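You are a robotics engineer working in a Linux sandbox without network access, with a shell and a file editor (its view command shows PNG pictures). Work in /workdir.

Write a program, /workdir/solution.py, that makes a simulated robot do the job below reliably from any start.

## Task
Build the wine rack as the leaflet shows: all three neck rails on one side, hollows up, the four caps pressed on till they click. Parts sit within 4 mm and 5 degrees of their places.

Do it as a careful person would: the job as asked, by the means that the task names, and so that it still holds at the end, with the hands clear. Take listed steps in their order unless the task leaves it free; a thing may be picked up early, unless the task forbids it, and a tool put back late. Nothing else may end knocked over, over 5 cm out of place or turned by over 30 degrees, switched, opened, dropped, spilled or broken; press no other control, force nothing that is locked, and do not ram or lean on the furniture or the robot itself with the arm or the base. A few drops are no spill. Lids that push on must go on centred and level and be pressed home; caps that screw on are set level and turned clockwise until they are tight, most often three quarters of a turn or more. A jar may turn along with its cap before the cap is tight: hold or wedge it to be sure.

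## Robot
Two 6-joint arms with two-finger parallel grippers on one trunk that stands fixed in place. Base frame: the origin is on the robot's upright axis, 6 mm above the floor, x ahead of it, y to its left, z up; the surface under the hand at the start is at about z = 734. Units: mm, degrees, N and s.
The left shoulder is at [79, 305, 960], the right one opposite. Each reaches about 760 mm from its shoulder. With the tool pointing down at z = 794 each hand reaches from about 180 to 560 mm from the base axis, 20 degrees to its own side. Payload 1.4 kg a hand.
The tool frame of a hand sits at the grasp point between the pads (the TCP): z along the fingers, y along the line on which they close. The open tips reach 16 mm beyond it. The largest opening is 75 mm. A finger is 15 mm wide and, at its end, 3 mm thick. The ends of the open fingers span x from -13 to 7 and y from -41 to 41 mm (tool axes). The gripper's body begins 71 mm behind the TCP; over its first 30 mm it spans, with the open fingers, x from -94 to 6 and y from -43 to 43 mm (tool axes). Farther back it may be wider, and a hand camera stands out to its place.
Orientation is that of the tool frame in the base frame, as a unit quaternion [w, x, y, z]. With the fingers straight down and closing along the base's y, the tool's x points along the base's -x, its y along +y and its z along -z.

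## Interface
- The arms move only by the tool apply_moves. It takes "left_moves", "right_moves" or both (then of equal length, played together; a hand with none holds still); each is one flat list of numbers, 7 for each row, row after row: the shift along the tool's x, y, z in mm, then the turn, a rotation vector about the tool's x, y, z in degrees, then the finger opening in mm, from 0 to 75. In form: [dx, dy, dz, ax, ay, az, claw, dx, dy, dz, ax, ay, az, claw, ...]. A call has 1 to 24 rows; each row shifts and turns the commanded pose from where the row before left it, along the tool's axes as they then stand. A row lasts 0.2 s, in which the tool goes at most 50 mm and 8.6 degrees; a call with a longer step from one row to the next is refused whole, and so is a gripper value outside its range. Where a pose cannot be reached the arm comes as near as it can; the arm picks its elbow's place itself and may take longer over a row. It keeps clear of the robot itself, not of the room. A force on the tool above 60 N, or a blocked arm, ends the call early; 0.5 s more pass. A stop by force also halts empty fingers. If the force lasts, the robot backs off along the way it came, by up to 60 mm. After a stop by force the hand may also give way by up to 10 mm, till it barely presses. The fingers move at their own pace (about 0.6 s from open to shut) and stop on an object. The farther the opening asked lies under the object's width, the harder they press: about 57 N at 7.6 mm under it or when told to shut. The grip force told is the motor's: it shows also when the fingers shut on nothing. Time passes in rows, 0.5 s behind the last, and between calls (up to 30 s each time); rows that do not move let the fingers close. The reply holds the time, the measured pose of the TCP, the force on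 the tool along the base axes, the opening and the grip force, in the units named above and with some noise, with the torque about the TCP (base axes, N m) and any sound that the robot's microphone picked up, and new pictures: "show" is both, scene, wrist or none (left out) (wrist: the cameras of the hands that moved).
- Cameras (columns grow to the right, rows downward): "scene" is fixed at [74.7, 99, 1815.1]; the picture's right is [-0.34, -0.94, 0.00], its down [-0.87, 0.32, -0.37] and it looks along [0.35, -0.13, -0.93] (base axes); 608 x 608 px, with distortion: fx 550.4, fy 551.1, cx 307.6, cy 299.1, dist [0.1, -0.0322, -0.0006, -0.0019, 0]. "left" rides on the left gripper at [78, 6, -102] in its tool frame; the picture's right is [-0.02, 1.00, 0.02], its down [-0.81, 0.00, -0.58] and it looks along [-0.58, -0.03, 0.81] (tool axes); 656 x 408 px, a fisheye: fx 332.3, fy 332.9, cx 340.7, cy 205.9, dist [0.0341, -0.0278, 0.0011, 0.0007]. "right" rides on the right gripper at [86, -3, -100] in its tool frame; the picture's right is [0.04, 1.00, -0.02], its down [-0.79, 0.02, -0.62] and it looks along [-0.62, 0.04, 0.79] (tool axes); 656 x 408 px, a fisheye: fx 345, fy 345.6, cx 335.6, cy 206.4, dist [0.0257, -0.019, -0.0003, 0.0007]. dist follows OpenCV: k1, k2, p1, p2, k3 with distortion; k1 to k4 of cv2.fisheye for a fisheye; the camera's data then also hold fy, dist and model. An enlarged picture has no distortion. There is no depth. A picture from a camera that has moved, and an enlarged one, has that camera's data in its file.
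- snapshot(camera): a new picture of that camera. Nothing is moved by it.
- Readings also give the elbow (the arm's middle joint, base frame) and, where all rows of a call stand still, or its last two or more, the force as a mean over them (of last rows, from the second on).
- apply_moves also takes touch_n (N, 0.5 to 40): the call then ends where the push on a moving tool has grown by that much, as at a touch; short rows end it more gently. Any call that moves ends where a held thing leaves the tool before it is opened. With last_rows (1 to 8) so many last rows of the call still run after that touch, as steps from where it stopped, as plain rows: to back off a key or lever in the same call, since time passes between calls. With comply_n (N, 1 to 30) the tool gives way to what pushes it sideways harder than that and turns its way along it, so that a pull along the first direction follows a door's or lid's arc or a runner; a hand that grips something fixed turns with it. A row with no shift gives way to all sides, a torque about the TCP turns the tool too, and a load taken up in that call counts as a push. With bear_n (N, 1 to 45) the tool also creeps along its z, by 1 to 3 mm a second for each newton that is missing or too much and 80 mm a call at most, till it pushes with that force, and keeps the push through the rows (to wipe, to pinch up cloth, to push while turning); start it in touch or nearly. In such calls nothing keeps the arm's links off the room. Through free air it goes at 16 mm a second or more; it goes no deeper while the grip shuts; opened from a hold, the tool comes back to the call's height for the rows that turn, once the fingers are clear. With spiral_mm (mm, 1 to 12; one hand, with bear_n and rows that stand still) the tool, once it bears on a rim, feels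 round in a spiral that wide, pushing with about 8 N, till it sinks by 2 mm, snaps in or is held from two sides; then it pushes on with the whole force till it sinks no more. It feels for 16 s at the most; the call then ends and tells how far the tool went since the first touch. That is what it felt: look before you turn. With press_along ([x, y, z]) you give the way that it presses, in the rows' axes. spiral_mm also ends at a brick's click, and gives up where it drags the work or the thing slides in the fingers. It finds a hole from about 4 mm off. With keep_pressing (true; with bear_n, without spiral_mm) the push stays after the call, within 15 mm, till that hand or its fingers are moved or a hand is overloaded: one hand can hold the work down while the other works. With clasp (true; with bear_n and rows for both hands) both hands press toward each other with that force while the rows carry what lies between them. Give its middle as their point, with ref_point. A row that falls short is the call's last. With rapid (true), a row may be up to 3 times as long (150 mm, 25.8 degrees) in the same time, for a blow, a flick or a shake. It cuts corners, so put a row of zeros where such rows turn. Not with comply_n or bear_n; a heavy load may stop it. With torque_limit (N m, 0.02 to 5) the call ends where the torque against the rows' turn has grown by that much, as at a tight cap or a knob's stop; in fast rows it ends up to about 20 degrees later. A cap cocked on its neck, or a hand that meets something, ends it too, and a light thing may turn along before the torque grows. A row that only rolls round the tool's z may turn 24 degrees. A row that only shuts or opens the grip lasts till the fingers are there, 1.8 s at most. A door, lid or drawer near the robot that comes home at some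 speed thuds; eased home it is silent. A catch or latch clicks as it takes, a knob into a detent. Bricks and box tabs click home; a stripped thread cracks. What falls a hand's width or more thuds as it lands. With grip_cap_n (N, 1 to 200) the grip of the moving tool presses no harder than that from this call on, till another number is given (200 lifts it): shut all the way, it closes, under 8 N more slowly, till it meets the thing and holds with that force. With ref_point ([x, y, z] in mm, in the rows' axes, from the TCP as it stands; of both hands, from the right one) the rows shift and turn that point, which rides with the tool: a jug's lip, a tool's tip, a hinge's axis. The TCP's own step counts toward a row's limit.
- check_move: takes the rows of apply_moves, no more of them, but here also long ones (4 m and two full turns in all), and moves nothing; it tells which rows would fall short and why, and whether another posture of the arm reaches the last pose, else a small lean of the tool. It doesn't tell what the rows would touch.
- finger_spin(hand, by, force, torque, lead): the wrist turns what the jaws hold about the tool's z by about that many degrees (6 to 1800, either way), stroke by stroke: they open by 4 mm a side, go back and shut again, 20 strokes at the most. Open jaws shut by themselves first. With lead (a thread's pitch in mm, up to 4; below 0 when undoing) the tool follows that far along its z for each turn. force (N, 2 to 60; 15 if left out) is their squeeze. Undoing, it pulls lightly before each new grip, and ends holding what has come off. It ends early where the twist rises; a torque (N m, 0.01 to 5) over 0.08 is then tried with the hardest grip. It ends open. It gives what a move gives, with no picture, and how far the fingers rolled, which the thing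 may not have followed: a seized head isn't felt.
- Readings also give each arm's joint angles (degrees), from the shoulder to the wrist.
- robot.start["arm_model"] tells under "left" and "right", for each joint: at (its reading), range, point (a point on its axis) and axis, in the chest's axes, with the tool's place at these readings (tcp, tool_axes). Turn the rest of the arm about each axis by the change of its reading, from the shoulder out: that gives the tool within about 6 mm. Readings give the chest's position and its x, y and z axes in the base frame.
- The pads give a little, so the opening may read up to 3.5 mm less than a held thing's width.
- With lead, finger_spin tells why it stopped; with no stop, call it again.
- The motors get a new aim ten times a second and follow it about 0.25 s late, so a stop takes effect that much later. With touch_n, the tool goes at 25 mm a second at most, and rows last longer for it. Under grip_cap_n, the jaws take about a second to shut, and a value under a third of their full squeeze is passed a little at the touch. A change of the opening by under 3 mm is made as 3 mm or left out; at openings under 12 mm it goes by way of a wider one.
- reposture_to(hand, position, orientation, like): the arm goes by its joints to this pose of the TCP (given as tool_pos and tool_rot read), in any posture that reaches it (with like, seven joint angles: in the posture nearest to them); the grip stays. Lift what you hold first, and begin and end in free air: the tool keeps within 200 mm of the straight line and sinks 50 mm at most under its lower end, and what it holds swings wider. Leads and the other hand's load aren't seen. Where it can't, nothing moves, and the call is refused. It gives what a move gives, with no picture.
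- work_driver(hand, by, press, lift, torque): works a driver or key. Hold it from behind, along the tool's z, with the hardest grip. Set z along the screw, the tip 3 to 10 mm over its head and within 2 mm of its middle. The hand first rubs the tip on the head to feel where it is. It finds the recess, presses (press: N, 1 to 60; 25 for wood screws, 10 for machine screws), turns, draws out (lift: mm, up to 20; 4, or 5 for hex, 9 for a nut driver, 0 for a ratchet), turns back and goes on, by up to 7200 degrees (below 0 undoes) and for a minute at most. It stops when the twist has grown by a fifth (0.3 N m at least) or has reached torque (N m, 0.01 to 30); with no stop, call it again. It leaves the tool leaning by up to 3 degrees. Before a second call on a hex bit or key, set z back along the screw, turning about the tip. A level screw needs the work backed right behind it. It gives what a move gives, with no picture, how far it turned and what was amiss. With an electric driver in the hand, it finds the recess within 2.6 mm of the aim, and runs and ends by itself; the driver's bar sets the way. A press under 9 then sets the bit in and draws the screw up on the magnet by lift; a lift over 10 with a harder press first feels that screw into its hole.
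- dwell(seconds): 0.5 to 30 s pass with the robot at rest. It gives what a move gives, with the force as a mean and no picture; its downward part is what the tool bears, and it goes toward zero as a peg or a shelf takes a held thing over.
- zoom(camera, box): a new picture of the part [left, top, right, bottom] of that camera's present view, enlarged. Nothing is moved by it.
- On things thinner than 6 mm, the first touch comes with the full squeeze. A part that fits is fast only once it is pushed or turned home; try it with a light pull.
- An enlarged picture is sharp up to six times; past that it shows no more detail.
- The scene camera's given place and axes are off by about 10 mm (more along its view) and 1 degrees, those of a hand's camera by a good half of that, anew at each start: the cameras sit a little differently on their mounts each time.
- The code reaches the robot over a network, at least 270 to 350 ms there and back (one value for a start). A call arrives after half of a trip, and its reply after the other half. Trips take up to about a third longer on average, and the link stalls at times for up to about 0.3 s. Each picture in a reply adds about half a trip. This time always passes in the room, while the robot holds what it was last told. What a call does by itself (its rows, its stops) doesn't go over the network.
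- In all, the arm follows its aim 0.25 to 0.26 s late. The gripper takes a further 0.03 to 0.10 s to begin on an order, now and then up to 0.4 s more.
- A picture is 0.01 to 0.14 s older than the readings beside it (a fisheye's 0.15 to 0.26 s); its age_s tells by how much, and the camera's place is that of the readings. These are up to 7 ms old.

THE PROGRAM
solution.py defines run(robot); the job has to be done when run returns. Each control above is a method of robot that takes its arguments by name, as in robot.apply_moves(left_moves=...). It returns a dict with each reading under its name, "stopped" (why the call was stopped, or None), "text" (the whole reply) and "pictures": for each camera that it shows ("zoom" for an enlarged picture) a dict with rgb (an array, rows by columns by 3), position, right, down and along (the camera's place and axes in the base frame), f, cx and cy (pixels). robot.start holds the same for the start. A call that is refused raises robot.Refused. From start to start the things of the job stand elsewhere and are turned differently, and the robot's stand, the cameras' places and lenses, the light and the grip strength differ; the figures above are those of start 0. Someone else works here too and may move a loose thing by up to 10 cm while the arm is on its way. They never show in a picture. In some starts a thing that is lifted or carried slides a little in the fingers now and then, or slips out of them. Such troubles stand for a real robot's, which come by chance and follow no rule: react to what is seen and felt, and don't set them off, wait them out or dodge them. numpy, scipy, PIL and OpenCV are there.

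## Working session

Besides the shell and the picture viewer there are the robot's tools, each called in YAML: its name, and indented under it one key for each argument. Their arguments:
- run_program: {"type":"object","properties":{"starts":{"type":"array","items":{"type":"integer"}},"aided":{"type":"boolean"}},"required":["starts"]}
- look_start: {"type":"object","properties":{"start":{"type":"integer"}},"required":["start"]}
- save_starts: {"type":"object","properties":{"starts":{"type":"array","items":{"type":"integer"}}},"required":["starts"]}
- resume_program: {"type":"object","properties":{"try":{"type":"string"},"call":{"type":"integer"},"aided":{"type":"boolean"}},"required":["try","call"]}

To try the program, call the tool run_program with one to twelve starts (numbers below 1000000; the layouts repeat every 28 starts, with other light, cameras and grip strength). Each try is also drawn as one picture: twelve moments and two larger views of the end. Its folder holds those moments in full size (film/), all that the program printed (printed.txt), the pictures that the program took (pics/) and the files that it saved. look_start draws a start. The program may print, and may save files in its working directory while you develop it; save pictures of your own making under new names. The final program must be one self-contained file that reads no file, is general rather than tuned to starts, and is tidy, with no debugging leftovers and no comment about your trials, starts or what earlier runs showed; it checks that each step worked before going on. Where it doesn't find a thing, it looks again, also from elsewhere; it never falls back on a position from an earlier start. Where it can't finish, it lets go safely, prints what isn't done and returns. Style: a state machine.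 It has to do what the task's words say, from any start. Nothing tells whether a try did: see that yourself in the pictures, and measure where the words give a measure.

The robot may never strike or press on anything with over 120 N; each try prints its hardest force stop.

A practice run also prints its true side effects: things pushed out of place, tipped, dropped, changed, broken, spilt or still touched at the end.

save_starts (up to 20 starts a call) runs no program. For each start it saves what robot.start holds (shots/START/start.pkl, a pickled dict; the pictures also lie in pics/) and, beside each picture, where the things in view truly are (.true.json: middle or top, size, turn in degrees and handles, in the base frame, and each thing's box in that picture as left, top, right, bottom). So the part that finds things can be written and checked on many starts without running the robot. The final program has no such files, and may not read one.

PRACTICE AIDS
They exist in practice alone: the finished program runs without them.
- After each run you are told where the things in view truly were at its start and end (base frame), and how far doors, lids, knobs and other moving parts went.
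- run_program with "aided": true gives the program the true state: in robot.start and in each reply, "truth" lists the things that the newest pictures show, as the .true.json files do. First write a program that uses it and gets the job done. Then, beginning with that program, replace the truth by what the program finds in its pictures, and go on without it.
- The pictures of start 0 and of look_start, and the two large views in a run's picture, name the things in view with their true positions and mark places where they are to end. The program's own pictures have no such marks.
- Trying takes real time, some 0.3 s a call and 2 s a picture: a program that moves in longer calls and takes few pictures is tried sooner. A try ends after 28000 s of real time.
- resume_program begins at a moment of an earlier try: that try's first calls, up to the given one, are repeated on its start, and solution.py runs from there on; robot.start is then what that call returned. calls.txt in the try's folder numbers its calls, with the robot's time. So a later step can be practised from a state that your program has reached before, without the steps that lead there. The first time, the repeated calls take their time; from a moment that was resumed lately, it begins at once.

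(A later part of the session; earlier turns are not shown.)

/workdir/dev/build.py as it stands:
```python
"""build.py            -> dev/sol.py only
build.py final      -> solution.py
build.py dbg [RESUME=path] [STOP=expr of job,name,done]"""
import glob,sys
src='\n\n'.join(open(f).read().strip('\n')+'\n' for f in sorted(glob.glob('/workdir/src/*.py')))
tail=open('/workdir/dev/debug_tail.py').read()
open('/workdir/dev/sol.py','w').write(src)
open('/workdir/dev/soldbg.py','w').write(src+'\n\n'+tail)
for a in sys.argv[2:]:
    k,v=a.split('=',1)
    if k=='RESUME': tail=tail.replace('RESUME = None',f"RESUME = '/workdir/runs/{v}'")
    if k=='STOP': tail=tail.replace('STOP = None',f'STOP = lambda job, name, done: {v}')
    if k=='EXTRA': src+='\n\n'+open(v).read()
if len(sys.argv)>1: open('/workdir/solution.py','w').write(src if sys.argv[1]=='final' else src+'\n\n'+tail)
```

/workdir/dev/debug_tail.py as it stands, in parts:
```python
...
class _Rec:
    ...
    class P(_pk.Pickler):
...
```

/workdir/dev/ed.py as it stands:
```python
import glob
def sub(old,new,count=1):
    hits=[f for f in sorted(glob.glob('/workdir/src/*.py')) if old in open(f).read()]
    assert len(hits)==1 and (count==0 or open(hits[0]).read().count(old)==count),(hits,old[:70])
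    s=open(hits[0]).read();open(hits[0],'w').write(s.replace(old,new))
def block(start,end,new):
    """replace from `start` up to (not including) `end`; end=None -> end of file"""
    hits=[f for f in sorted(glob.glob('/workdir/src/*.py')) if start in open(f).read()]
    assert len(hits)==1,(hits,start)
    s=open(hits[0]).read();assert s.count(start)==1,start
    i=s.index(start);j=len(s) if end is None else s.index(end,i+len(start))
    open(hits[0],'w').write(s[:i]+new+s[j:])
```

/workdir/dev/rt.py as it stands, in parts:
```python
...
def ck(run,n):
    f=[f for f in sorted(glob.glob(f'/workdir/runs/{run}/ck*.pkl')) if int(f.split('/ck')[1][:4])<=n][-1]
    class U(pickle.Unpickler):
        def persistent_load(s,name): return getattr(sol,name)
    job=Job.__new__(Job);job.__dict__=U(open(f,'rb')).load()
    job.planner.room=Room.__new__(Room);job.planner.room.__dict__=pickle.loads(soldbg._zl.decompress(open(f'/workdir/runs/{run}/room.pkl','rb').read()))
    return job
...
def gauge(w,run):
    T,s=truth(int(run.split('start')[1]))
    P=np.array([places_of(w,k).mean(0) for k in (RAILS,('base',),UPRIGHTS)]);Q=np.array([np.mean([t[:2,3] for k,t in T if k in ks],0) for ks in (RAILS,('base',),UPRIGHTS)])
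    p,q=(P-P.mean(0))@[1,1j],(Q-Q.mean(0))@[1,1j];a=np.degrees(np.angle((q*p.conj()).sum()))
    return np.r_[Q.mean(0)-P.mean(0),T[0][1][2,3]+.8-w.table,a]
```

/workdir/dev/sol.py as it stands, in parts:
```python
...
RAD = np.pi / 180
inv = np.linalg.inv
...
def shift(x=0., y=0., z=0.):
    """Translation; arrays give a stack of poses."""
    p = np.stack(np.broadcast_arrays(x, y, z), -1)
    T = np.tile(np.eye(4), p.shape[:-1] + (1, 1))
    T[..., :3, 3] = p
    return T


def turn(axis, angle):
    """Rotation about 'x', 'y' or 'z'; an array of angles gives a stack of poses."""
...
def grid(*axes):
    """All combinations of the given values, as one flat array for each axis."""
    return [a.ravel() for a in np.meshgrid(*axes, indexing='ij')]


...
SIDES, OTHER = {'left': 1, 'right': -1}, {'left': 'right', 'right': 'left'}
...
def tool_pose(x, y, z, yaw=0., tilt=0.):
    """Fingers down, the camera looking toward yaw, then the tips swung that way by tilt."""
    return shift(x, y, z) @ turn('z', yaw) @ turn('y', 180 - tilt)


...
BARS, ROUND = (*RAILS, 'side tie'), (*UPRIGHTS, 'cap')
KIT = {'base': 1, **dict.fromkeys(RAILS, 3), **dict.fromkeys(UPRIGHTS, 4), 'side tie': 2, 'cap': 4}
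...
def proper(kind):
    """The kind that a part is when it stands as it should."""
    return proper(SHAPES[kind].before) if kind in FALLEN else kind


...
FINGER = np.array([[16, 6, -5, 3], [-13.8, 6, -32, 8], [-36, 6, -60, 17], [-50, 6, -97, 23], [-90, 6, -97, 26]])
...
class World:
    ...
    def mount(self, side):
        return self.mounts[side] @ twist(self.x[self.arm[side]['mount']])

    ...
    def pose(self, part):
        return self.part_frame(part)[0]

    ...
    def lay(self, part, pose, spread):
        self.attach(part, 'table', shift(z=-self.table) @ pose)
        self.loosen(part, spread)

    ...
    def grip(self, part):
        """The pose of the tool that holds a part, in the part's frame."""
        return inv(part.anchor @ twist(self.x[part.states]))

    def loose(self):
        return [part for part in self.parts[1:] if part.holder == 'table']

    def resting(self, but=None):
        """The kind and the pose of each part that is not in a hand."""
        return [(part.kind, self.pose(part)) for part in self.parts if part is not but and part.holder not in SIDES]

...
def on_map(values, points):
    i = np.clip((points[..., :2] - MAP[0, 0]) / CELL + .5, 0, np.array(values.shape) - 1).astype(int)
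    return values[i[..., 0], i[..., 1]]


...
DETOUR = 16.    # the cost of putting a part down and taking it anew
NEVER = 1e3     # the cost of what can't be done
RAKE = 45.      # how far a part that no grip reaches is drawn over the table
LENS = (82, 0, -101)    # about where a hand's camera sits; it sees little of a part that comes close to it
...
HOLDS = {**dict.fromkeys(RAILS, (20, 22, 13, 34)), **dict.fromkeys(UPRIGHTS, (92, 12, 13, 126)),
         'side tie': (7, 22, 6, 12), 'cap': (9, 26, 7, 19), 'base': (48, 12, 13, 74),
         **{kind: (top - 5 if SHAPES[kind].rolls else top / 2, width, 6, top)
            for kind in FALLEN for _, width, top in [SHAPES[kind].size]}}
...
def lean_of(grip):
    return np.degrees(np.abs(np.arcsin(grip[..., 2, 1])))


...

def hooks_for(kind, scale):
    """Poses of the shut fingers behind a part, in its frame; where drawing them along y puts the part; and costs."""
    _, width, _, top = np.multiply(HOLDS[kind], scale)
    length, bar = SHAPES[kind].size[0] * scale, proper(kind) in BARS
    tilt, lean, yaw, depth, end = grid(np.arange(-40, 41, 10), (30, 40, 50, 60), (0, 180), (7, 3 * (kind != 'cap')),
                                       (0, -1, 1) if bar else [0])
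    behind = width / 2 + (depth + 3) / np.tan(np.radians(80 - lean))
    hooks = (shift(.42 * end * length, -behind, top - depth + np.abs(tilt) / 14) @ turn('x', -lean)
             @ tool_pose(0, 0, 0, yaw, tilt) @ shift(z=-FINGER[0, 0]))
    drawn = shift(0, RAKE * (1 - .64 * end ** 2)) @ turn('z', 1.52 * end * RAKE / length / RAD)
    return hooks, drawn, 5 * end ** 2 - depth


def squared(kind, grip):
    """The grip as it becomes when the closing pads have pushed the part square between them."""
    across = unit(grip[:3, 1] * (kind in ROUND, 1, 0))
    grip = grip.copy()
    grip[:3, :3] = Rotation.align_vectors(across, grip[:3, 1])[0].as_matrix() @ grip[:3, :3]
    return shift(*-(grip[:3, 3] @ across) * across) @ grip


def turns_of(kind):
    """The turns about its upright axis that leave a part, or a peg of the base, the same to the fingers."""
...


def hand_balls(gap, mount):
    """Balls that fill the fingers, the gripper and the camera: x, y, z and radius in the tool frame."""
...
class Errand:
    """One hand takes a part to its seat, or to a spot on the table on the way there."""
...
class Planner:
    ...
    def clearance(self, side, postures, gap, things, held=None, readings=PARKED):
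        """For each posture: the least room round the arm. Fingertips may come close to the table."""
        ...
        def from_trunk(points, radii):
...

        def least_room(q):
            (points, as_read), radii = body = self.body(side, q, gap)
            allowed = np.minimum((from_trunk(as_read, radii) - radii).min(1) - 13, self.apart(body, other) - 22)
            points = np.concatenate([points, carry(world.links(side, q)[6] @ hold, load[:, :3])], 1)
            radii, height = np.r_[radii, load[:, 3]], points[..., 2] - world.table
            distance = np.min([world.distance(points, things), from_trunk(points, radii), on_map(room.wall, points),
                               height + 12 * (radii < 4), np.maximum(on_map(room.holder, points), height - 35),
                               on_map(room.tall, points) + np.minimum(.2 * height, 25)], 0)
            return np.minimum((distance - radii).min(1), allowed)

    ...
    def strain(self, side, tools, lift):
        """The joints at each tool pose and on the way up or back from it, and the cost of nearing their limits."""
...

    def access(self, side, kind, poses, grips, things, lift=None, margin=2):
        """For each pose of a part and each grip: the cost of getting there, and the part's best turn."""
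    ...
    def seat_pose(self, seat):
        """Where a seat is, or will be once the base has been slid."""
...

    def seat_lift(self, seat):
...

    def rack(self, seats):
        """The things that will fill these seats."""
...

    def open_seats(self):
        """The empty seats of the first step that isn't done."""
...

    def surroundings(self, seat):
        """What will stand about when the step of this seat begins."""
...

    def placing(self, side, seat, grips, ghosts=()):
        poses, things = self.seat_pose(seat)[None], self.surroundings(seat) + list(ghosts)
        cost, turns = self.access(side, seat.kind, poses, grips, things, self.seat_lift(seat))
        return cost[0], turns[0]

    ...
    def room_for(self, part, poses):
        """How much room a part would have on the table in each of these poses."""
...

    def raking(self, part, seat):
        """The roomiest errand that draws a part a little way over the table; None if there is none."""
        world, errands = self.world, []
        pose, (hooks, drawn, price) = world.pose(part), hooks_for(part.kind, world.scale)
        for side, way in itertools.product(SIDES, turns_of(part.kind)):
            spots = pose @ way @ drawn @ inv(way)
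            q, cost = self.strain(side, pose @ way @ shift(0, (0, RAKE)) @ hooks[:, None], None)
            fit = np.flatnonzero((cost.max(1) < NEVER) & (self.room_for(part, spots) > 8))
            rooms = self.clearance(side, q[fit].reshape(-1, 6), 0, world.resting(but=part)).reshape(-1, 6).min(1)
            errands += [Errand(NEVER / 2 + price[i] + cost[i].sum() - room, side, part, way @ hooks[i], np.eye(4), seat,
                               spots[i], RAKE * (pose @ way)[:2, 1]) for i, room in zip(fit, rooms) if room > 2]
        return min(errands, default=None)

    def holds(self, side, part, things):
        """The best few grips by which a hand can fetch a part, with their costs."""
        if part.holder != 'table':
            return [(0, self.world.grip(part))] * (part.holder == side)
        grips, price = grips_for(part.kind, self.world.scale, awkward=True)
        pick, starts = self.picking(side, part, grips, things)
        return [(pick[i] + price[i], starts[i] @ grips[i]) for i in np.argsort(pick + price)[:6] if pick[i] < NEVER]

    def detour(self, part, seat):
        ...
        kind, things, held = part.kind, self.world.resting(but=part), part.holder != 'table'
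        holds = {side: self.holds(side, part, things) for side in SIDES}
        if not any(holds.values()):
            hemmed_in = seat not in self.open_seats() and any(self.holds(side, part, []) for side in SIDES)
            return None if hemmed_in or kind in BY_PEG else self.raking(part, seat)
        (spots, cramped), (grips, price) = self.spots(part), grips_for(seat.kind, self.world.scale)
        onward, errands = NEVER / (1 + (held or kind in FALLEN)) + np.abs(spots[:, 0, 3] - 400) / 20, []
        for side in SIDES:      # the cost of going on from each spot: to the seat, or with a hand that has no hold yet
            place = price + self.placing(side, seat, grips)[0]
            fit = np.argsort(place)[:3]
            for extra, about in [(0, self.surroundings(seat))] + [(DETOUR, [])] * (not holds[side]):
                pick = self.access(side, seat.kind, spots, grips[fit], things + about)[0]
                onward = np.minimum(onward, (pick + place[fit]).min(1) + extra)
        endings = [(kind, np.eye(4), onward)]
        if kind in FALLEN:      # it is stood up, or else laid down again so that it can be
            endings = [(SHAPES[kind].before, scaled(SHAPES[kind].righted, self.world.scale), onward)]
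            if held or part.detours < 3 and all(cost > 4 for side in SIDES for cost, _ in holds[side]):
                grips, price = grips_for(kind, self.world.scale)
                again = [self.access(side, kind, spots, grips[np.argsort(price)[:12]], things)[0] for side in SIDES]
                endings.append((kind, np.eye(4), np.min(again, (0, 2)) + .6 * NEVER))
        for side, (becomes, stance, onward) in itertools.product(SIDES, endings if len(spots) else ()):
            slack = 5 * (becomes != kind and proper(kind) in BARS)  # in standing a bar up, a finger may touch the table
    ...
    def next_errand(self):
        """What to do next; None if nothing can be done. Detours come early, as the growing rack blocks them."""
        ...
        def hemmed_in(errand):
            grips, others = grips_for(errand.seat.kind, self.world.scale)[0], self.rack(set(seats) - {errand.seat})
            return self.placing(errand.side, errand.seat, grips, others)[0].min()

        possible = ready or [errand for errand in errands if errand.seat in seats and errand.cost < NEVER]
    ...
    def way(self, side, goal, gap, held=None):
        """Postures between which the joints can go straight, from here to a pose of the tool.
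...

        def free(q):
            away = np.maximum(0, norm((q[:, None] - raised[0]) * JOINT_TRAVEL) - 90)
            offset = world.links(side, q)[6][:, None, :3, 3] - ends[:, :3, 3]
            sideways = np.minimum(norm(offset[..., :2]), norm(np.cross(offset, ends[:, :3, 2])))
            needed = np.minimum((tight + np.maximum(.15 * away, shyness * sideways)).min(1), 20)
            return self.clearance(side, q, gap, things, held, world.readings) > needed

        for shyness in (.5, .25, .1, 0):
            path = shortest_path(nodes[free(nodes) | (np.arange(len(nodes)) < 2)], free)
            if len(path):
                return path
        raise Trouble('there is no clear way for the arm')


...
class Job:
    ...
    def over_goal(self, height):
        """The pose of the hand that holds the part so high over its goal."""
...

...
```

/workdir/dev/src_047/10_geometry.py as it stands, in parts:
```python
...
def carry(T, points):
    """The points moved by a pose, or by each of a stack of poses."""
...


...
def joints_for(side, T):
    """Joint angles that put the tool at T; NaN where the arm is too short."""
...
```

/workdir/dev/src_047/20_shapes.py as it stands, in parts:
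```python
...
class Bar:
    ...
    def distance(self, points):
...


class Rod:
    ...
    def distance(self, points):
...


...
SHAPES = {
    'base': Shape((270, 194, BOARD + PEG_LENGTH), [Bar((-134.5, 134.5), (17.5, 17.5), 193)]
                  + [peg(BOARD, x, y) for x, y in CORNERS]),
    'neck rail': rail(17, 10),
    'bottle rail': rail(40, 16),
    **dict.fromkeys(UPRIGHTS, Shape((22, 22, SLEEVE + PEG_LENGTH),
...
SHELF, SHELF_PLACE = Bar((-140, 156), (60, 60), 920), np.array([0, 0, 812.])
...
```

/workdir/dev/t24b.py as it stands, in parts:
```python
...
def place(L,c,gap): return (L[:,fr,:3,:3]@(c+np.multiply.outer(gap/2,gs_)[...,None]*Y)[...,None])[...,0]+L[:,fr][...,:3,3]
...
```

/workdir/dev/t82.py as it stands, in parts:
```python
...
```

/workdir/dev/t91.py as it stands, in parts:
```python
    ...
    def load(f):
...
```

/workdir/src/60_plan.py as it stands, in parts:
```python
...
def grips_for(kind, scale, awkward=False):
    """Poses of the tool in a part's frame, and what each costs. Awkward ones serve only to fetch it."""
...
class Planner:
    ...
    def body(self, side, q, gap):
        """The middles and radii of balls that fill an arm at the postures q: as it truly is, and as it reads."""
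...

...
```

```bash
cd /workdir/dev && grep -n "ARM_BALLS" -B1 -A8 ../src/10_geometry.py ../src/20_shapes.py | head -40; grep -n "lens" ../src/60_plan.py; cat tools.py | head -8; python - <<'E'
from rt import *
g,c=grips_for('bottle rail',1.)
L=carry(g,sol.LENS)[:,0];print(L[-3:],[s.distance(L[-3:]) for s in SHAPES['bottle rail'].solids],sol.grips_for('bottle rail',1.)[1][-3:])
j=ck('047_start275',1018);w=j.world;q=joints_for('left',w.readings['left'])
(P,A),r=j.planner.body('left',q[None],44)
d=w.distance(P,w.resting())[0]-r
for i in np.argsort(d)[:4]: print(i,P[0,i],r[i],d[i].round(1))
d=SHELF.distance(P-SHELF_PLACE)[0]-r;print(d.min(),(SHELF.distance(A-SHELF_PLACE)[0]-r).min())
E
```

```text
../src/20_shapes.py-201-# Balls that fill the upper arm, the forearm and the wrist: x, y, z and radius in the frame of each link.
../src/20_shapes.py:202:ARM_BALLS = {1: [(0, 0, z, 42) for z in (0, 53, 106, 159, 212)],
../src/20_shapes.py-203-             2: [(0, 0, 0, 50), (-25, 0, 55, 48), (-18, 0, 110, 40), (-10, 0, 160, 38), (0, 0, 210, 40)],
../src/20_shapes.py-204-             3: [(0, 0, 0, 46), (0, 0, 40, 38), (-62, 0, 50, 38), (-62, 0, 78, 38)]}
../src/20_shapes.py-205-
../src/20_shapes.py-206-# Cross-sections of a finger in the tool frame: z, front x, rear x, thickness.
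../src/20_shapes.py-207-FINGER = np.array([[16, 6, -5, 3], [-13.8, 6, -32, 8], [-36, 6, -60, 17], [-50, 6, -97, 23], [-90, 6, -97, 26]])
../src/20_shapes.py-208-
../src/20_shapes.py-209-
../src/20_shapes.py-210-def finger_corners(sign, gap):
55:    lens = carry(grips, LENS)[:, 0] / scale
56:    cost += DETOUR / 2 * (np.min([solid.distance(lens) for solid in SHAPES[kind].solids], 0) < 20)
import os
os.environ['OMP_NUM_THREADS']=os.environ['OPENBLAS_NUM_THREADS']='1'
from sol import *
import pickle,json,time,sys
from mont import mont
np.set_printoptions(suppress=True,precision=2,linewidth=200)
KIND={'wine rack base':'base','rack upright':'lower upright'}
def truth(n):
[[-14.37   0.   149.38]
 [-59.37   0.   148.38]
 [ 30.63   0.   148.38]] [array([115.38, 114.38, 114.38])] [1.   3.25 3.25]
79 [ 151.63   88.85 1119.76] 50.0 30.0
19 [ 312.12 -100.3   783.35] 1.6258389261744965 30.2
21 [315.92 -99.48 786.21] 1.6258389261744965 30.7
18 [ 321.97 -146.51  783.52] 1.6258389261744965 31.0
7.163145114448696 22.41717649840905
```

```bash
cd /workdir/dev && grep -n "LENS\|^SHELF\|^PEDESTALS" ../src/*.py; grep -n "def carry(T" -A5 ../src/10_geometry.py; grep -n "def tool_pose" -A5 ../src/10_geometry.py; python - <<'E'
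from rt import *
g,c=grips_for('bottle rail',1.);print(g[-3])
j=ck('047_start275',1018);w=j.world;q=joints_for('left',w.readings['left'])
(P,A),r=j.planner.body('left',q[None],44)
d=SHELF.distance(P-SHELF_PLACE)[0]-r
for i in np.argsort(d)[:3]: print(i,P[0,i],A[0,i],r[i],d[i].round(1))
print(gauge(ck('047_start275',45).world,'047_start275'),w.mount('left')[:3,3])
E
```

```text
../src/20_shapes.py:198:SHELF, SHELF_PLACE = Bar((-140, 156), (60, 60), 920), np.array([0, 0, 812.])
../src/20_shapes.py:199:PEDESTALS = [Rod([(60, 872), (60, 1020)], *foot[:2]) for foot in FOOT.values()]
../src/60_plan.py:8:LENS = (82, 0, -101)    # about where a hand's camera sits; it sees little of a part that comes close to it
../src/60_plan.py:55:    lens = carry(grips, LENS)[:, 0] / scale
44:def carry(T, points):
45-    """The points moved by a pose, or by each of a stack of poses."""
46-    origin = T[:3, 3] if T.ndim == 2 else T[..., None, :3, 3]
47-    return np.asarray(points, float) @ np.swapaxes(T[..., :3, :3], -1, -2) + origin
48-
49-
143:def tool_pose(x, y, z, yaw=0., tilt=0.):
144-    """Fingers down, the camera looking toward yaw, then the tips swung that way by tilt."""
145-    return shift(x, y, z) @ turn('z', yaw) @ turn('y', 180 - tilt)
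[[-0.77  0.    0.64 -5.13]
 [ 0.    1.    0.    0.  ]
 [-0.64  0.   -0.77 19.61]
 [ 0.    0.    0.    1.  ]]
15 [ 184.16 -141.5   837.88] [ 199.42 -116.26  846.48] 21.0 7.2
16 [ 204.49 -147.09  871.95] [ 223.2  -126.95  876.9 ] 16.0 32.5
74 [ 67.96 281.65 960.  ] [ 69.11 282.19 960.  ] 42.0 46.0
[ 0.75  0.62 -0.29 -0.24] [  74.26    9.65 -100.69]
```

```bash
cd /workdir/dev && python - <<'E'
from ed import *
sub("lens = carry(grips, LENS)[:, 0] / scale","lens = carry(grips, [LENS])[:, 0] / scale")
sub('''            distance = np.min([world.distance(points, things), from_trunk(points, radii), on_map(room.wall, points),
                               height + 12 * (radii < 4), np.maximum(on_map(room.holder, points), height - 35),
''','''            distance = np.min([world.distance(points, things), from_trunk(points, radii) - 6 * (radii > 20),
                               height + 12 * (radii < 4), on_map(room.wall, points),
                               np.maximum(on_map(room.holder, points), height - 35),
''')
E
python build.py; python - <<'E'
from rt import *
j=ck('047_start276',101);e=j.planner.next_errand();print(e.side,e.part.kind,e.cost,np.degrees(np.arcsin(-e.grip[2,0])),e.grip[:3,3],lean_of(e.grip))
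E
(timeout 560 python t84.py 11 0 2 4 6 8 10 12 14 16 18 20 22 24 26 > /tmp/a.txt 2>&1 & timeout 560 python t84.py 11 1 3 5 7 9 11 13 15 17 19 21 23 25 27 > /tmp/b.txt 2>&1; wait; cat /tmp/a.txt /tmp/b.txt | cut -c1-170)
```

```text
left bottle rail 10.485004137664966 34.61048933253459 [-5.14  0.01 20.68] 8.0
ok   0 11 152s | ~sR5. SLIP(fallen neck rail,[579. 243.]) ~fR531 ~nR16. ~bL11..... PUSH(bottle rail,[453. 217.])............. !ay_for_the_arm.
ok   2 11 74s | ~cL4 ~cL14. ~bL18..... PUSH(neck rail,[356. 527.]). SLIP(neck rail,[337. 523.])..............
ok   4 11 103s | ~sR7 ~cL3 ~cL6. PUSH(bottle rail,[659. 474.]) ~bL11............ SLIP(fallen neck rail,[450. 435.]) ~fL10........
ok   6 11 77s | ~cR21. ~nL11............. SLIP(neck rail,[378. 364.]). PUSH(side tie,[ 361. -272.])......
ok   1 11 90s ~cR1 PUSH(cap,[214. -47.]) | ~cL6. ~bL20............. SLIP(fallen bottle rail,[370. 371.]) ~fL3.......
ok   3 11 85s | ~cR15. ~nL16...... SLIP(neck rail,[441. 471.])...... PUSH(neck rail,[304. 374.])........
ok   5 11 100s | ~sL13 ~cR21 ~cL15...... PUSH(neck rail,[363. 398.]). SLIP(upturned neck rail,[378. 388.]) ~uR19 ~fR9..............
ok   7 11 104s ~cR2 | ~cL2 ~nL17 PUSH(neck rail,[534. 343.]). ~bL27. ~bL17..... ~nL12 SLIP(neck rail,[492. 307.]) ~nL14.............
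ok   9 11 113s ~sR1 | ~sR2 ~cR3. ~bL13 PUSH(bottle rail,[512. 274.])............. SLIP(fallen bottle rail,[591. 313.]) ~fL5.......
```

```bash
cd /workdir/dev; python - <<'E'
from ed import *
sub("needed = np.minimum((tight + np.maximum(.15 * away, shyness * sideways)).min(1), 20)","needed = np.minimum((tight + np.maximum(.15 * away, shyness * sideways)).min(1), ample)")
sub("for shyness in (.5, .25, .1, 0):","for shyness, ample in ((.5, 20), (.25, 18), (.1, 14), (0, 10)):")
E
python build.py; cat > t93.py <<'E'
from rt import *
j=ck('047_start281',659);w=j.world;e=j.errand
sp=sol.shortest_path;N=[0]
def f(n,free): N[0]+=1;return sp(n,free)
sol.shortest_path=f
for s in range(6):
    w.random=np.random.default_rng(s);N[0]=0;t=time.time()
    goal=j.over_goal(j.planner.seat_lift(e.seat))
    try: P=j.planner.way(e.side,goal,20,e.part);print(s,len(P),N,round(time.time()-t))
    except Trouble as x: print(s,x,N,round(time.time()-t))
E
(nohup python t84.py 11 16 19 26 14 10 23 24 25 > /tmp/a.txt 2>&1 &) ; python t93.py; timeout 330 python t84.py 11 8 11 12 2>&1 | cut -c1-170;  cut -c1-170 /tmp/a.txt
```

```text
0 5 [2] 16
1 4 [1] 2
2 4 [1] 2
3 5 [1] 5
4 4 [4] 50
5 5 [2] 19
ok   8 11 213s | ~nL8 ~nL44 ~nL12 SLIP(fallen neck rail,[423. 340.]) ~fL505 ~cR17 ~cR27 ~cL3........ ~nL6.... PUSH(neck rail,[395. 252.]) ~nL16 ~nR5. ~bL10.......
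ok   11 11 90s | ~nL11....... SLIP(neck rail,[373. 510.])...... PUSH(bottle rail,[278. 529.])........
ok   16 11 131s | RAKEs ~sR12. SLIP(fallen neck rail,[315. 486.]) ~fL514 PUSH(bottle rail,[502. 501.]). ~nL32...................
ok   19 11 128s ~nL31 ~sR1 ~cL4 PUSH(cap,[500. 239.]) ~cL3....... SLIP(neck rail,[482. 495.])..............
ok   26 11 112s | ~nL35 ~cR1....... ~cL18...... PUSH(bottle rail,[444. 477.]). SLIP(fallen bottle rail,[414. 484.]) ~fL3.......
```

```bash
cd /workdir/dev && timeout 500 python t84.py 11 12 13 15 17 2>&1 | cut -c1-170; for i in $(seq 14); do pgrep -f t84.py >/dev/null && sleep 5; done; tail -n +4 /tmp/a.txt | cut -c1-170; pgrep -f t84.py
```

```text
ok   12 11 107s | ~cR5 ~cL3. ~nL8............ SLIP(fallen neck rail,[240. 438.]) ~fR21... PUSH(side tie,[ 361. -262.]).....
ok   13 11 83s | ~nL16. ~bL16..... PUSH(neck rail,[498. 371.]). SLIP(fallen neck rail,[501. 374.])...... RAKEf ~fL9........
ok   15 11 93s | ~nL12 ~cR12. SLIP(neck rail,[415. 394.])...... PUSH(neck rail,[393. 408.])..............
ok   17 11 114s ~cR2 |. SLIP(fallen bottle rail,[269. 515.]) ~fL10. ~nL7..... PUSH(neck rail,[205. 485.])..............
ok   14 11 137s | ~cL1 ~cL2 ~cL1 RAKEc.. SLIP(bottle rail,[150. 572.])........... PUSH(neck rail,[439. 599.])........
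ok   10 11 122s ~nR13 ~bL10 ~sR4 ~cR11. SLIP(neck rail,[449. 356.])...... PUSH(neck rail,[365. 344.])..............
FAIL 23 11 120s ~nL4 ~cR1 | ~sL9 PUSH(cap,[ 468. -231.]) ~cR3....... SLIP(neck rail,[388. 404.])...... !not_be_fetched
ok   24 11 100s ~nL2 | ~cR16. ~bL10...... PUSH(bottle rail,[461. 257.]).. RAKEc ~cR14.... SLIP(upturned neck rail,[357. 444.]) ~uL6 ~fL9........
20266
```

```bash
cd /workdir/dev && tail -1 /tmp/a.txt | cut -c1-170; python - <<'E'
from rt import *
P=pickle.load(open('/tmp/fail23_11.pkl','rb'));w=P.world
print(w.scale,w.pose(w.parts[0])[:3,3],np.degrees(np.arctan2(*w.pose(w.parts[0])[1::-1,0])))
for p in w.loose(): T=w.pose(p);print(p.kind,T[:3,3],np.degrees(np.arctan2(T[1,0],T[0,0])).round(),p.troubles,p.detours)
for s in P.open_seats():
    g,c=grips_for(s.kind,w.scale);print(s.kind,P.seat_pose(s)[:3,3])
    for side in SIDES:
        pl=P.placing(side,s,g)[0];print(side,np.sort(pl+c)[:4])
        for p in w.loose():
            if p.kind==s.kind: print('  holds',[round(x[0]) for x in P.holds(side,p,w.resting(but=p))],[round(x[0]) for x in P.holds(side,p,[])])
E
```

```text
FAIL 25 11 115s ~sR1 | ~nL26 ~cR14. SLIP(fallen neck rail,[472. 349.]). ~fL515 ~nL20..... PUSH(neck rail,[470. 346.])...... ~nL18. ~nL12 ~nL11
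1.0801536462867536 [368.75  53.23 735.99] 107.51209051727983
neck rail [387.63 404.07 735.99] -80.0 0 0
bottle rail [412.97 429.68 735.99] 101.0 0 0
side tie [ 410.12 -262.43  735.99] 99.0 0 0
side tie [599.32 163.31 735.99] 118.0 0 1
cap [ 329.24 -265.98  735.99] -22.0 0 1
cap [ 389.08 -412.51  735.99] -79.0 0 1
cap [ 464.85 -426.29  735.99] -0.0 0 0
cap [ 534.24 -429.62  735.99] -54.0 0 1
neck rail [451.16  79.23 980.11]
left [   4.78    5.94 1000.   1000.03]
  holds [] [0, 0, 0, 1, 1, 1]
right [1000.   1000.03 1000.03 1000.11]
  holds [] [20, 23, 23, 24, 26, 26]
bottle rail [286.34  27.23 980.11]
left [3.07 3.31 3.33 3.37]
  holds [] [0, 0, 0, 1, 1, 1]
right [4.88 5.09 6.75 7.19]
  holds [] [32]
```

```bash
cd /workdir/dev && tail -1 /tmp/a.txt | cut -c100-400; cat > t94.py <<'E'
from rt import *
P=pickle.load(open(sys.argv[1],'rb'));w=P.world
print(w.scale,w.pose(w.parts[0])[:3,3],np.degrees(np.arctan2(*w.pose(w.parts[0])[1::-1,0])))
for p in w.loose(): T=w.pose(p);print(p.kind,T[:3,3],np.degrees(np.arctan2(T[1,0],T[0,0])).round(),p.troubles,p.detours)
for s in P.open_seats():
    g,c=grips_for(s.kind,w.scale);print(s.kind,P.seat_pose(s)[:3,3])
    for side in SIDES:
        pl=P.placing(side,s,g)[0];i=np.argsort(pl+c)[:4];print(side,(pl+c)[i],np.degrees(np.arcsin(-g[i,2,0])),g[i,0,3])
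        for p in w.loose():
            if p.kind==s.kind: print('  holds',[round(x[0]) for x in P.holds(side,p,w.resting(but=p))],[round(x[0]) for x in P.holds(side,p,[])])
E
python t94.py /tmp/fail25_11.pkl
```

```text
 rail,[470. 346.])...... ~nL18. ~nL12 ~nL11
1.0376271612994992 [389.48  64.96 739.56] 21.128818270761272
neck rail [433.27 426.84 739.56] -41.0 0 15
side tie [ 309.43 -262.21  739.56] 81.0 0 0
side tie [ 235.62 -231.08  739.56] 86.0 0 1
cap [ 391.98 -118.07  739.56] 5.0 0 0
cap [ 654.58 -241.72  739.56] -1.0 0 0
cap [337.9  279.13 739.56] 48.0 0 1
cap [ 607.81 -213.87  739.56] 1.0 0 0
neck rail [419.4  -12.47 974.06]
left [   6.89 1000.   1000.03 1000.03] [-35.  10.   5.  15.] [-48.4   -4.64  -4.43  -4.81]
  holds [0, 0, 0, 0, 0, 1] [0, 0, 0, 0, 0, 1]
right [0.96 1.76 2.64 2.8 ] [30. 35. 25. 30.] [ -5.12  -5.14 -51.75 -51.81]
  holds [] []
```

```bash
cd /workdir/dev; python - <<'E'
from ed import *
sub('''    lens = carry(grips, [LENS])[:, 0] / scale
    cost += DETOUR / 2 * (np.min([solid.distance(lens) for solid in SHAPES[kind].solids], 0) < 20)
    pinches = tip + lift + width / 2 * slope < top - 4
    return grips[pinches], cost[pinches]
''','''    fit = tip + lift + width / 2 * slope < top - 4
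    if proper(kind) in BARS:    # their ends must stay off the camera and the motor
        balls = np.array([ball for ball in hand_balls(0, USUAL_MOUNT) if ball[3] > 15])
        for solid in SHAPES[kind].solids:
            fit &= (solid.distance(carry(grips, balls[:, :3]) / scale) * scale > balls[:, 3] + 3).all(1)
    return grips[fit], cost[fit]
''')
sub('''LENS = (82, 0, -101)    # about where a hand's camera sits; it sees little of a part that comes close to it
''','''USUAL_MOUNT = shift(82, 0, -101) @ turn('y', -37)   # of a hand's camera
''')
block('def hooks_for(','def squared(','''def hooks_for(kind, scale, end_on):
    """Poses of the shut fingers behind a part; their stroke along y; where that puts the part; and costs."""
    _, width, _, top = np.multiply(HOLDS[kind], scale)
    length, stroke = SHAPES[kind].size[0] * scale, RAKE * (1 + end_on)
    tilt, lean, yaw, depth, end = grid(np.arange(-40, 41, 10), (30, 40, 50, 60), (0, 180), (7, 3 * (kind != 'cap')),
                                       (0, -1, 1) if proper(kind) in BARS and not end_on else [0])
    behind = (length if end_on else width) / 2 + (depth + 3) / np.tan(np.radians(80 - lean))
    hooks = (shift(.42 * end * length, -behind, top - depth + np.abs(tilt) / 14) @ turn('x', -lean)
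             @ tool_pose(0, 0, 0, yaw, tilt) @ shift(z=-FINGER[0, 0]))
    drawn = shift(0, stroke * (1 - .64 * end ** 2)) @ turn('z', 1.52 * end * stroke / length / RAD)
    return hooks, stroke, drawn, 5 * end ** 2 - depth + 30 * end_on


''')
block('    def raking(','    def holds(','''    def raking(self, part, seat):
        """The roomiest errand that draws a part a little way over the table; None if there is none."""
        world, pose, bar, errands = self.world, self.world.pose(part), proper(part.kind) in BARS, []
        for side, way in itertools.product(SIDES, turn('z', np.arange(0, 360, 90)) if bar else turns_of(part.kind)):
            hooks, stroke, drawn, price = hooks_for(part.kind, world.scale, bar and abs(way[0, 0]) < .5)
            spots = pose @ way @ drawn @ inv(way)
            q, cost = self.strain(side, pose @ way @ shift(0, (0, stroke)) @ hooks[:, None], None)
            fit = np.flatnonzero((cost.max(1) < NEVER) & (self.room_for(part, spots) > 8))
            rooms = self.clearance(side, q[fit].reshape(-1, 6), 0, world.resting(but=part)).reshape(-1, 6).min(1)
            errands += [Errand(NEVER / 2 + price[i] + cost[i].sum() - room, side, part, way @ hooks[i], np.eye(4), seat,
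                               spots[i], stroke * (pose @ way)[:2, 1]) for i, room in zip(fit, rooms) if room > 2]
        return min(errands, default=None)

''')
sub('''            place = price + self.placing(side, seat, grips)[0]
            fit''','''            place = price + self.placing(side, seat, grips)[0]
            place += self.world.random.uniform(0, part.detours ** 2, len(grips))    # so as not to go round in circles
            fit''')
E
python build.py; cat > t95.py <<'E'
from rt import *
for f in sys.argv[1:]:
    P=pickle.load(open(f,'rb'));w=P.world
    for p in w.parts: p.detours=min(p.detours,1)
    for k in range(4):
        e=P.next_errand()
        if not e: print('none');break
        print(f,e.side,e.part.kind,round(e.cost),e.stroke,w.pose(e.part)[:2,3],None if e.spot is None else e.spot[:2,3],e.grip[:3,3])
        if e.spot is None: break
        w.lay(e.part,e.spot@e.turn,0);e.part.detours+=1
g,c=grips_for('bottle rail',1.);print(sorted({(round(np.degrees(np.arcsin(-a[2,0]))),round((a[0,3]+5)/45)) for a in g if abs(a[2,0])>.4}))
g,c=grips_for('side tie',1.);print(sorted({(round(np.degrees(np.arcsin(-a[2,0]))),round((a[0,3]+5)/45)) for a in g if abs(a[2,0])>.4}))
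E
python t95.py /tmp/fail23_11.pkl /tmp/fail25_11.pkl;  grep -h "^REACH" ../runs/04[0-7]_*/printed.txt | grep -E "rail cost .* tilt (40|38|43|-30|-35) " | cut -c1-160
```

```text
/tmp/fail23_11.pkl left bottle rail 513 [ 16.44 -88.49] [412.97 429.68] [429.41 341.19] [140.93  -2.78  44.09]
/tmp/fail23_11.pkl left neck rail 11 None [387.63 404.07] [299.84 381.9 ] [-98.19   0.    24.23]
/tmp/fail23_11.pkl left neck rail 7 None [299.84 381.9 ] None [53.74 -0.   18.61]
none
[(-35, 1), (-30, -1), (-30, 0), (-30, 1), (-25, -1), (-25, 0), (-25, 1), (25, -1), (25, 0), (25, 1), (30, -1), (30, 0), (30, 1), (35, -1), (35, 0), (40, -1)]
[(-35, -1), (-35, 0), (-35, 1), (-30, -1), (-30, 0), (-30, 1), (-25, -1), (-25, 0), (-25, 1), (25, -1), (25, 0), (25, 1), (30, -1), (30, 0), (30, 1), (35, -1), (35, 0), (35, 1), (40, -1), (40, 0), (40, 1)]
REACH #157 done 1 t612 right bottle rail cost 9 tilt 40 lean 0 at [-94.5 0.0 18.6] from [596.3 125.0 734.3] to spot [365.6 361.5 734.3]
REACH #174 done 1 t676 left bottle rail cost 14 tilt 38 lean -16 at [-5.1 0.3 21.1] from [654.5 551.9 736.3] to spot [342.1 567.3 736.3]
REACH #505 done 12 t1557 left neck rail cost 9 tilt 40 lean 0 at [-52.5 0.0 18.6] from [554.7 404.6 749.6] to seat [454.4 104.9 987.8]
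REACH #598 done 12 t1893 left neck rail cost 5 tilt 40 lean 0 at [-52.1 0.0 18.6] from [225.6 -266.7 740.6] to seat [484.7 67.3 976.7]
REACH #38 done 0 t358 right neck rail cost 12 tilt 40 lean 0 at [-100.8 0.0 19.7] from [406.6 340.5 733.0] to spot [552.3 -461.8 733.0]
REACH #452 done 12 t1457 left neck rail cost 5 tilt 40 lean 0 at [-5.1 0.0 19.0] from [358.7 500.8 750.9] to seat [445.6 93.2 970.3]
REACH #534 done 12 t1673 right neck rail cost 6 tilt 40 lean 0 at [47.1 -0.0 18.6] from [546.4 25.3 737.9] to seat [451.4 25.7 948.5]
REACH #146 done 1 t675 right bottle rail cost 10 tilt 40 lean 0 at [-94.5 0.0 18.6] from [595.7 125.7 734.5] to spot [337.2 296.5 734.5]
REACH #533 done 12 t1788 left neck rail cost 8 tilt 40 lean 0 at [-52.5 0.0 18.6] from [555.7 404.6 749.8] to seat [444.2 119.8 987.9]
REACH #517 done 12 t1759 left neck rail cost 8 tilt 40 lean 0 at [-50.7 0.0 18.6] from [576.1 319.4 741.2] to seat [519.0 9.5 969.9]
REACH #611 done 12 t2040 left neck rail cost 6 tilt 40 lean 0 at [-52.1 0.0 18.6] from [227.2 -286.4 739.5] to seat [494.3 68.8 975.5]
REACH #38 done 0 t415 right neck rail cost 13 tilt 40 lean 0 at [-100.9 0.0 19.8] from [406.7 340.5 732.8] to spot [508.4 -462.4 732.8]
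REACH #44 done 0 t473 right neck rail cost 14 tilt 40 lean 0 at [-100.9 0.0 19.8] from [406.7 340.5 732.8] to spot [561.9 -473.5 732.8]
REACH #725 done 13 t2915 left bottle rail cost 10 tilt 40 lean 0 at [50.4 -0.0 18.6] from [419.5 297.7 733.9] to seat [360.3 -29.5 961.2]
REACH #548 done 13 t1877 left neck rail cost 10 tilt -30 lean 0 at [-44.1 0.0 18.9] from [478.2 387.4 737.7] to seat [461.6 29.6 948.4]
REACH #458 done 7 t1727 right neck rail cost 5 tilt 40 lean 0 at [-5.1 0.0 21.2] from [245.3 302.6 735.7] to spot [555.9 -402.4 735.7]
REACH #673 done 12 t2529 right neck rail cost 6 tilt 40 lean 0 at [-53.8 0.0 18.6] from [269.8 347.5 735.9] to seat [482.1 63.2 980.1]
REACH #779 done 13 t2865 right bottle rail cost 5 tilt 40 lean 0 at [5.1 -0.0 21.2] from [249.0 304.5 735.9] to spot [558.2 -409.5 735.9]
REACH #101 done 0 t611 left bottle rail cost 10 tilt 40 lean -8 at [-5.1 -0.1 20.2] from [646.1 412.9 731.4] to spot [582.3 244.1 731.4]
REACH #509 done 12 t2052 left neck rail cost 6 tilt 40 lean 0 at [-5.1 0.0 18.7] from [440.1 459.4 733.8] to seat [413.3 87.6 949.3]
REACH #196 done 1 t892 left bottle rail cost 12 tilt 43 lean -16 at [-5.1 0.1 20.6] from [655.6 552.3 735.6] to spot [341.8 573.1 735.6]
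REACH #44 done 0 t460 right neck rail cost 13 tilt 40 lean 0 at [-100.8 0.0 19.7] from [406.7 340.7 733.0] to spot [529.7 -470.4 733.0]
```

```bash
cd /workdir/dev && python - <<'E'
from ed import *
block('''    fit = tip + lift + width / 2 * slope < top - 4
''','''

def hooks_for''','''    lens = carry(grips, [LENS])[:, 0] / scale
    cost += 3 * (np.min([solid.distance(lens) for solid in SHAPES[kind].solids], 0) < 20)
    pinches = tip + lift + width / 2 * slope < top - 4
    return grips[pinches], cost[pinches]
''')
sub('''USUAL_MOUNT = shift(82, 0, -101) @ turn('y', -37)   # of a hand's camera
''','''LENS = (82, 0, -101)    # about where a hand's camera sits; it sees little of a part that comes close to it
''')
sub('''    def placing(self, side, seat, grips, ghosts=()):
        poses, things = self.seat_pose(seat)[None], self.surroundings(seat) + list(ghosts)
''','''    def placing(self, side, seat, grips, filled=()):
        """The cost of each grip at a seat, and the part's best turn, once these other seats have been filled."""
        poses, things = self.seat_pose(seat)[None], self.surroundings(seat) + self.rack({seat, *filled})
''')
sub('''            grips, others = grips_for(errand.seat.kind, self.world.scale)[0], self.rack(set(seats) - {errand.seat})
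            return self.placing(errand.side, errand.seat, grips, others)[0].min()
''','''            grips = grips_for(errand.seat.kind, self.world.scale)[0]
            return self.placing(errand.side, errand.seat, grips, seats)[0].min()
''')
sub('''            for extra, about in [(0, self.surroundings(seat))] + [(DETOUR, [])] * (not holds[side]):
                pick = self.access(side, seat.kind, spots, grips[fit], things + about)[0]
                onward = np.minimum(onward, (pick + place[fit]).min(1) + extra)
''','''            pick = self.access(side, seat.kind, spots, grips[fit], things + self.surroundings(seat))[0]
            onward = np.minimum(onward, (pick + place[fit]).min(1))
            if not holds[side]:
                pick = self.access(side, seat.kind, spots, far_grips(seat.kind, self.world.scale), things)[0]
                onward = np.minimum(onward, pick.min(1) + place.min() + DETOUR)
''')
sub('''def hooks_for(''','''def far_grips(kind, scale):
    """A few grips that reach a part from afar: by its near end, with the fingers slanted."""
    grips = grips_for(kind, scale, awkward=True)[0]
    grips = grips[(lean_of(grips) < 1) & (np.abs(grips[:, 2, 0] + .35) < .3)]
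    return grips[grips[:, 0, 3] < grips[:, 0, 3].min() + 10][::-3]


def hooks_for(''')
E
python build.py; sed -i '/^g,c=grips_for/d' t95.py; cat >> t95.py <<'E'
for k in KIT: g=far_grips(k,1.);print(k,np.degrees(np.arcsin(-g[:,2,0])),g[:,0,3])
E
python t95.py /tmp/fail23_11.pkl /tmp/fail25_11.pkl
```

```text
/tmp/fail23_11.pkl left bottle rail 513 [ 16.44 -88.49] [412.97 429.68] [429.41 341.19] [140.93  -2.78  44.09]
/tmp/fail23_11.pkl left neck rail 12 None [387.63 404.07] [306.36 413.57] [-97.98   0.    23.83]
/tmp/fail23_11.pkl left neck rail 8 None [306.36 413.57] None [53.74 -0.   18.61]
none
base [40. 25. 10.] [-5.13 -5.06 -4.64]
neck rail [40. 25. 10.] [-100.13 -100.06  -99.64]
bottle rail [40. 25. 10.] [-100.13 -100.06  -99.64]
lower upright [40. 25. 10.] [-5.13 -5.06 -4.64]
upper upright [40. 25. 10.] [-5.13 -5.06 -4.64]
side tie [40. 25. 10.] [-69.7  -67.73 -65.37]
cap [40. 25. 10.] [-7.33 -5.63 -3.55]
```

```bash
cd /workdir/dev && python - <<'E'
from rt import *
P=pickle.load(open('/tmp/fail25_11.pkl','rb'));w=P.world;p=w.loose()[0];things=w.resting(but=p)
S,c=P.spots(p);print(len(S))
put=np.min([P.access('left',p.kind,S,squared(p.kind,g)[None],things)[0][:,0] for _,g in P.holds('left',p,things)],0)
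fg=far_grips(p.kind,w.scale);putf=P.access('left',p.kind,S,fg,things)[0].min(1);pick=P.access('right',p.kind,S,fg,things)[0].min(1)
print((put<NEVER).sum(),(putf<NEVER).sum(),(pick<NEVER).sum(),((putf<NEVER)&(pick<NEVER)).sum())
print(S[put<NEVER][:,1,3].min(),S[putf<NEVER][:,1,3].min(),S[pick<NEVER][:,1,3].max());print(S[(putf<NEVER)&(pick<NEVER)][:,:2,3])
E
```

```text
500
414 385 30 0
198.99753142430563 56.828590585617235 -21.324388054726455
[]
```

```bash
cd /workdir/dev && python - <<'E'
from ed import *
block('def far_grips(','def hooks_for(','')
sub('''            pick = self.access(side, seat.kind, spots, grips[fit], things + self.surroundings(seat))[0]
            onward = np.minimum(onward, (pick + place[fit]).min(1))
            if not holds[side]:
                pick = self.access(side, seat.kind, spots, far_grips(seat.kind, self.world.scale), things)[0]
                onward = np.minimum(onward, pick.min(1) + place.min() + DETOUR)
''','''            for extra, about in [(0, self.surroundings(seat))] + [(DETOUR, [])] * (not holds[side]):
                pick = self.access(side, seat.kind, spots, grips[fit], things + about)[0]
                onward = np.minimum(onward, (pick + place[fit]).min(1) + extra)
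''')
E
python build.py; (timeout 570 python t84.py 11 25 23 18 20 > /tmp/a.txt 2>&1 & timeout 570 python t84.py 11 21 22 27 10 > /tmp/b.txt 2>&1; wait; cat /tmp/a.txt /tmp/b.txt | cut -c1-200)
```

```text
ok   25 11 153s ~sR2 | ~nL29 ~nR4 SLIP(neck rail,[468. -39.]) ~nR9 ~cR14...... PUSH(bottle rail,[310. 412.]). ~nL10.............
ok   23 11 115s ~nL4 ~cR2 | ~sL11 PUSH(cap,[ 468. -231.]) ~cR2....... SLIP(neck rail,[388. 404.])...... RAKEb ~nL12........
ok   18 11 82s | ~cL1. ~bL15...... SLIP(neck rail,[349. 427.]) PUSH(neck rail,[401. 510.])..............
ok   20 11 98s ~sL10. ~bL10..... PUSH(neck rail,[232. 368.]).. SLIP(bottle rail,[438. 408.]).............
ok   21 11 84s | ~cL2. ~bL12............ PUSH(bottle rail,[183. 614.]). SLIP(fallen bottle rail,[178. 584.]) ~fL4.......
ok   22 11 88s ~nL3 ~cR1 | ~cR4. ~nL11....... SLIP(neck rail,[ 347. -250.])..... PUSH(bottle rail,[537. 279.])........
ok   27 11 84s | ~cL15. ~bL6...... PUSH(bottle rail,[367. 574.])....... SLIP(bottle rail,[357. 574.]).......
ok   10 11 140s ~nR14 ~bL11 ~sR5 ~cR20 ~cL2. SLIP(neck rail,[449. 356.]) ~sR2 | ~nR7 PUSH(neck rail,[419. 360.])....................
```

```bash
cd /workdir && awk 'length>120' src/*.py; python dev/build.py final && cp solution.py dev/final_048.py && python dev/build.py dbg; rm -rf dev/src_048; cp -r src dev/src_048; python -c "import ast;ast.parse(open('solution.py').read())"; pgrep -f t84.py
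```

```text
(no output)
```

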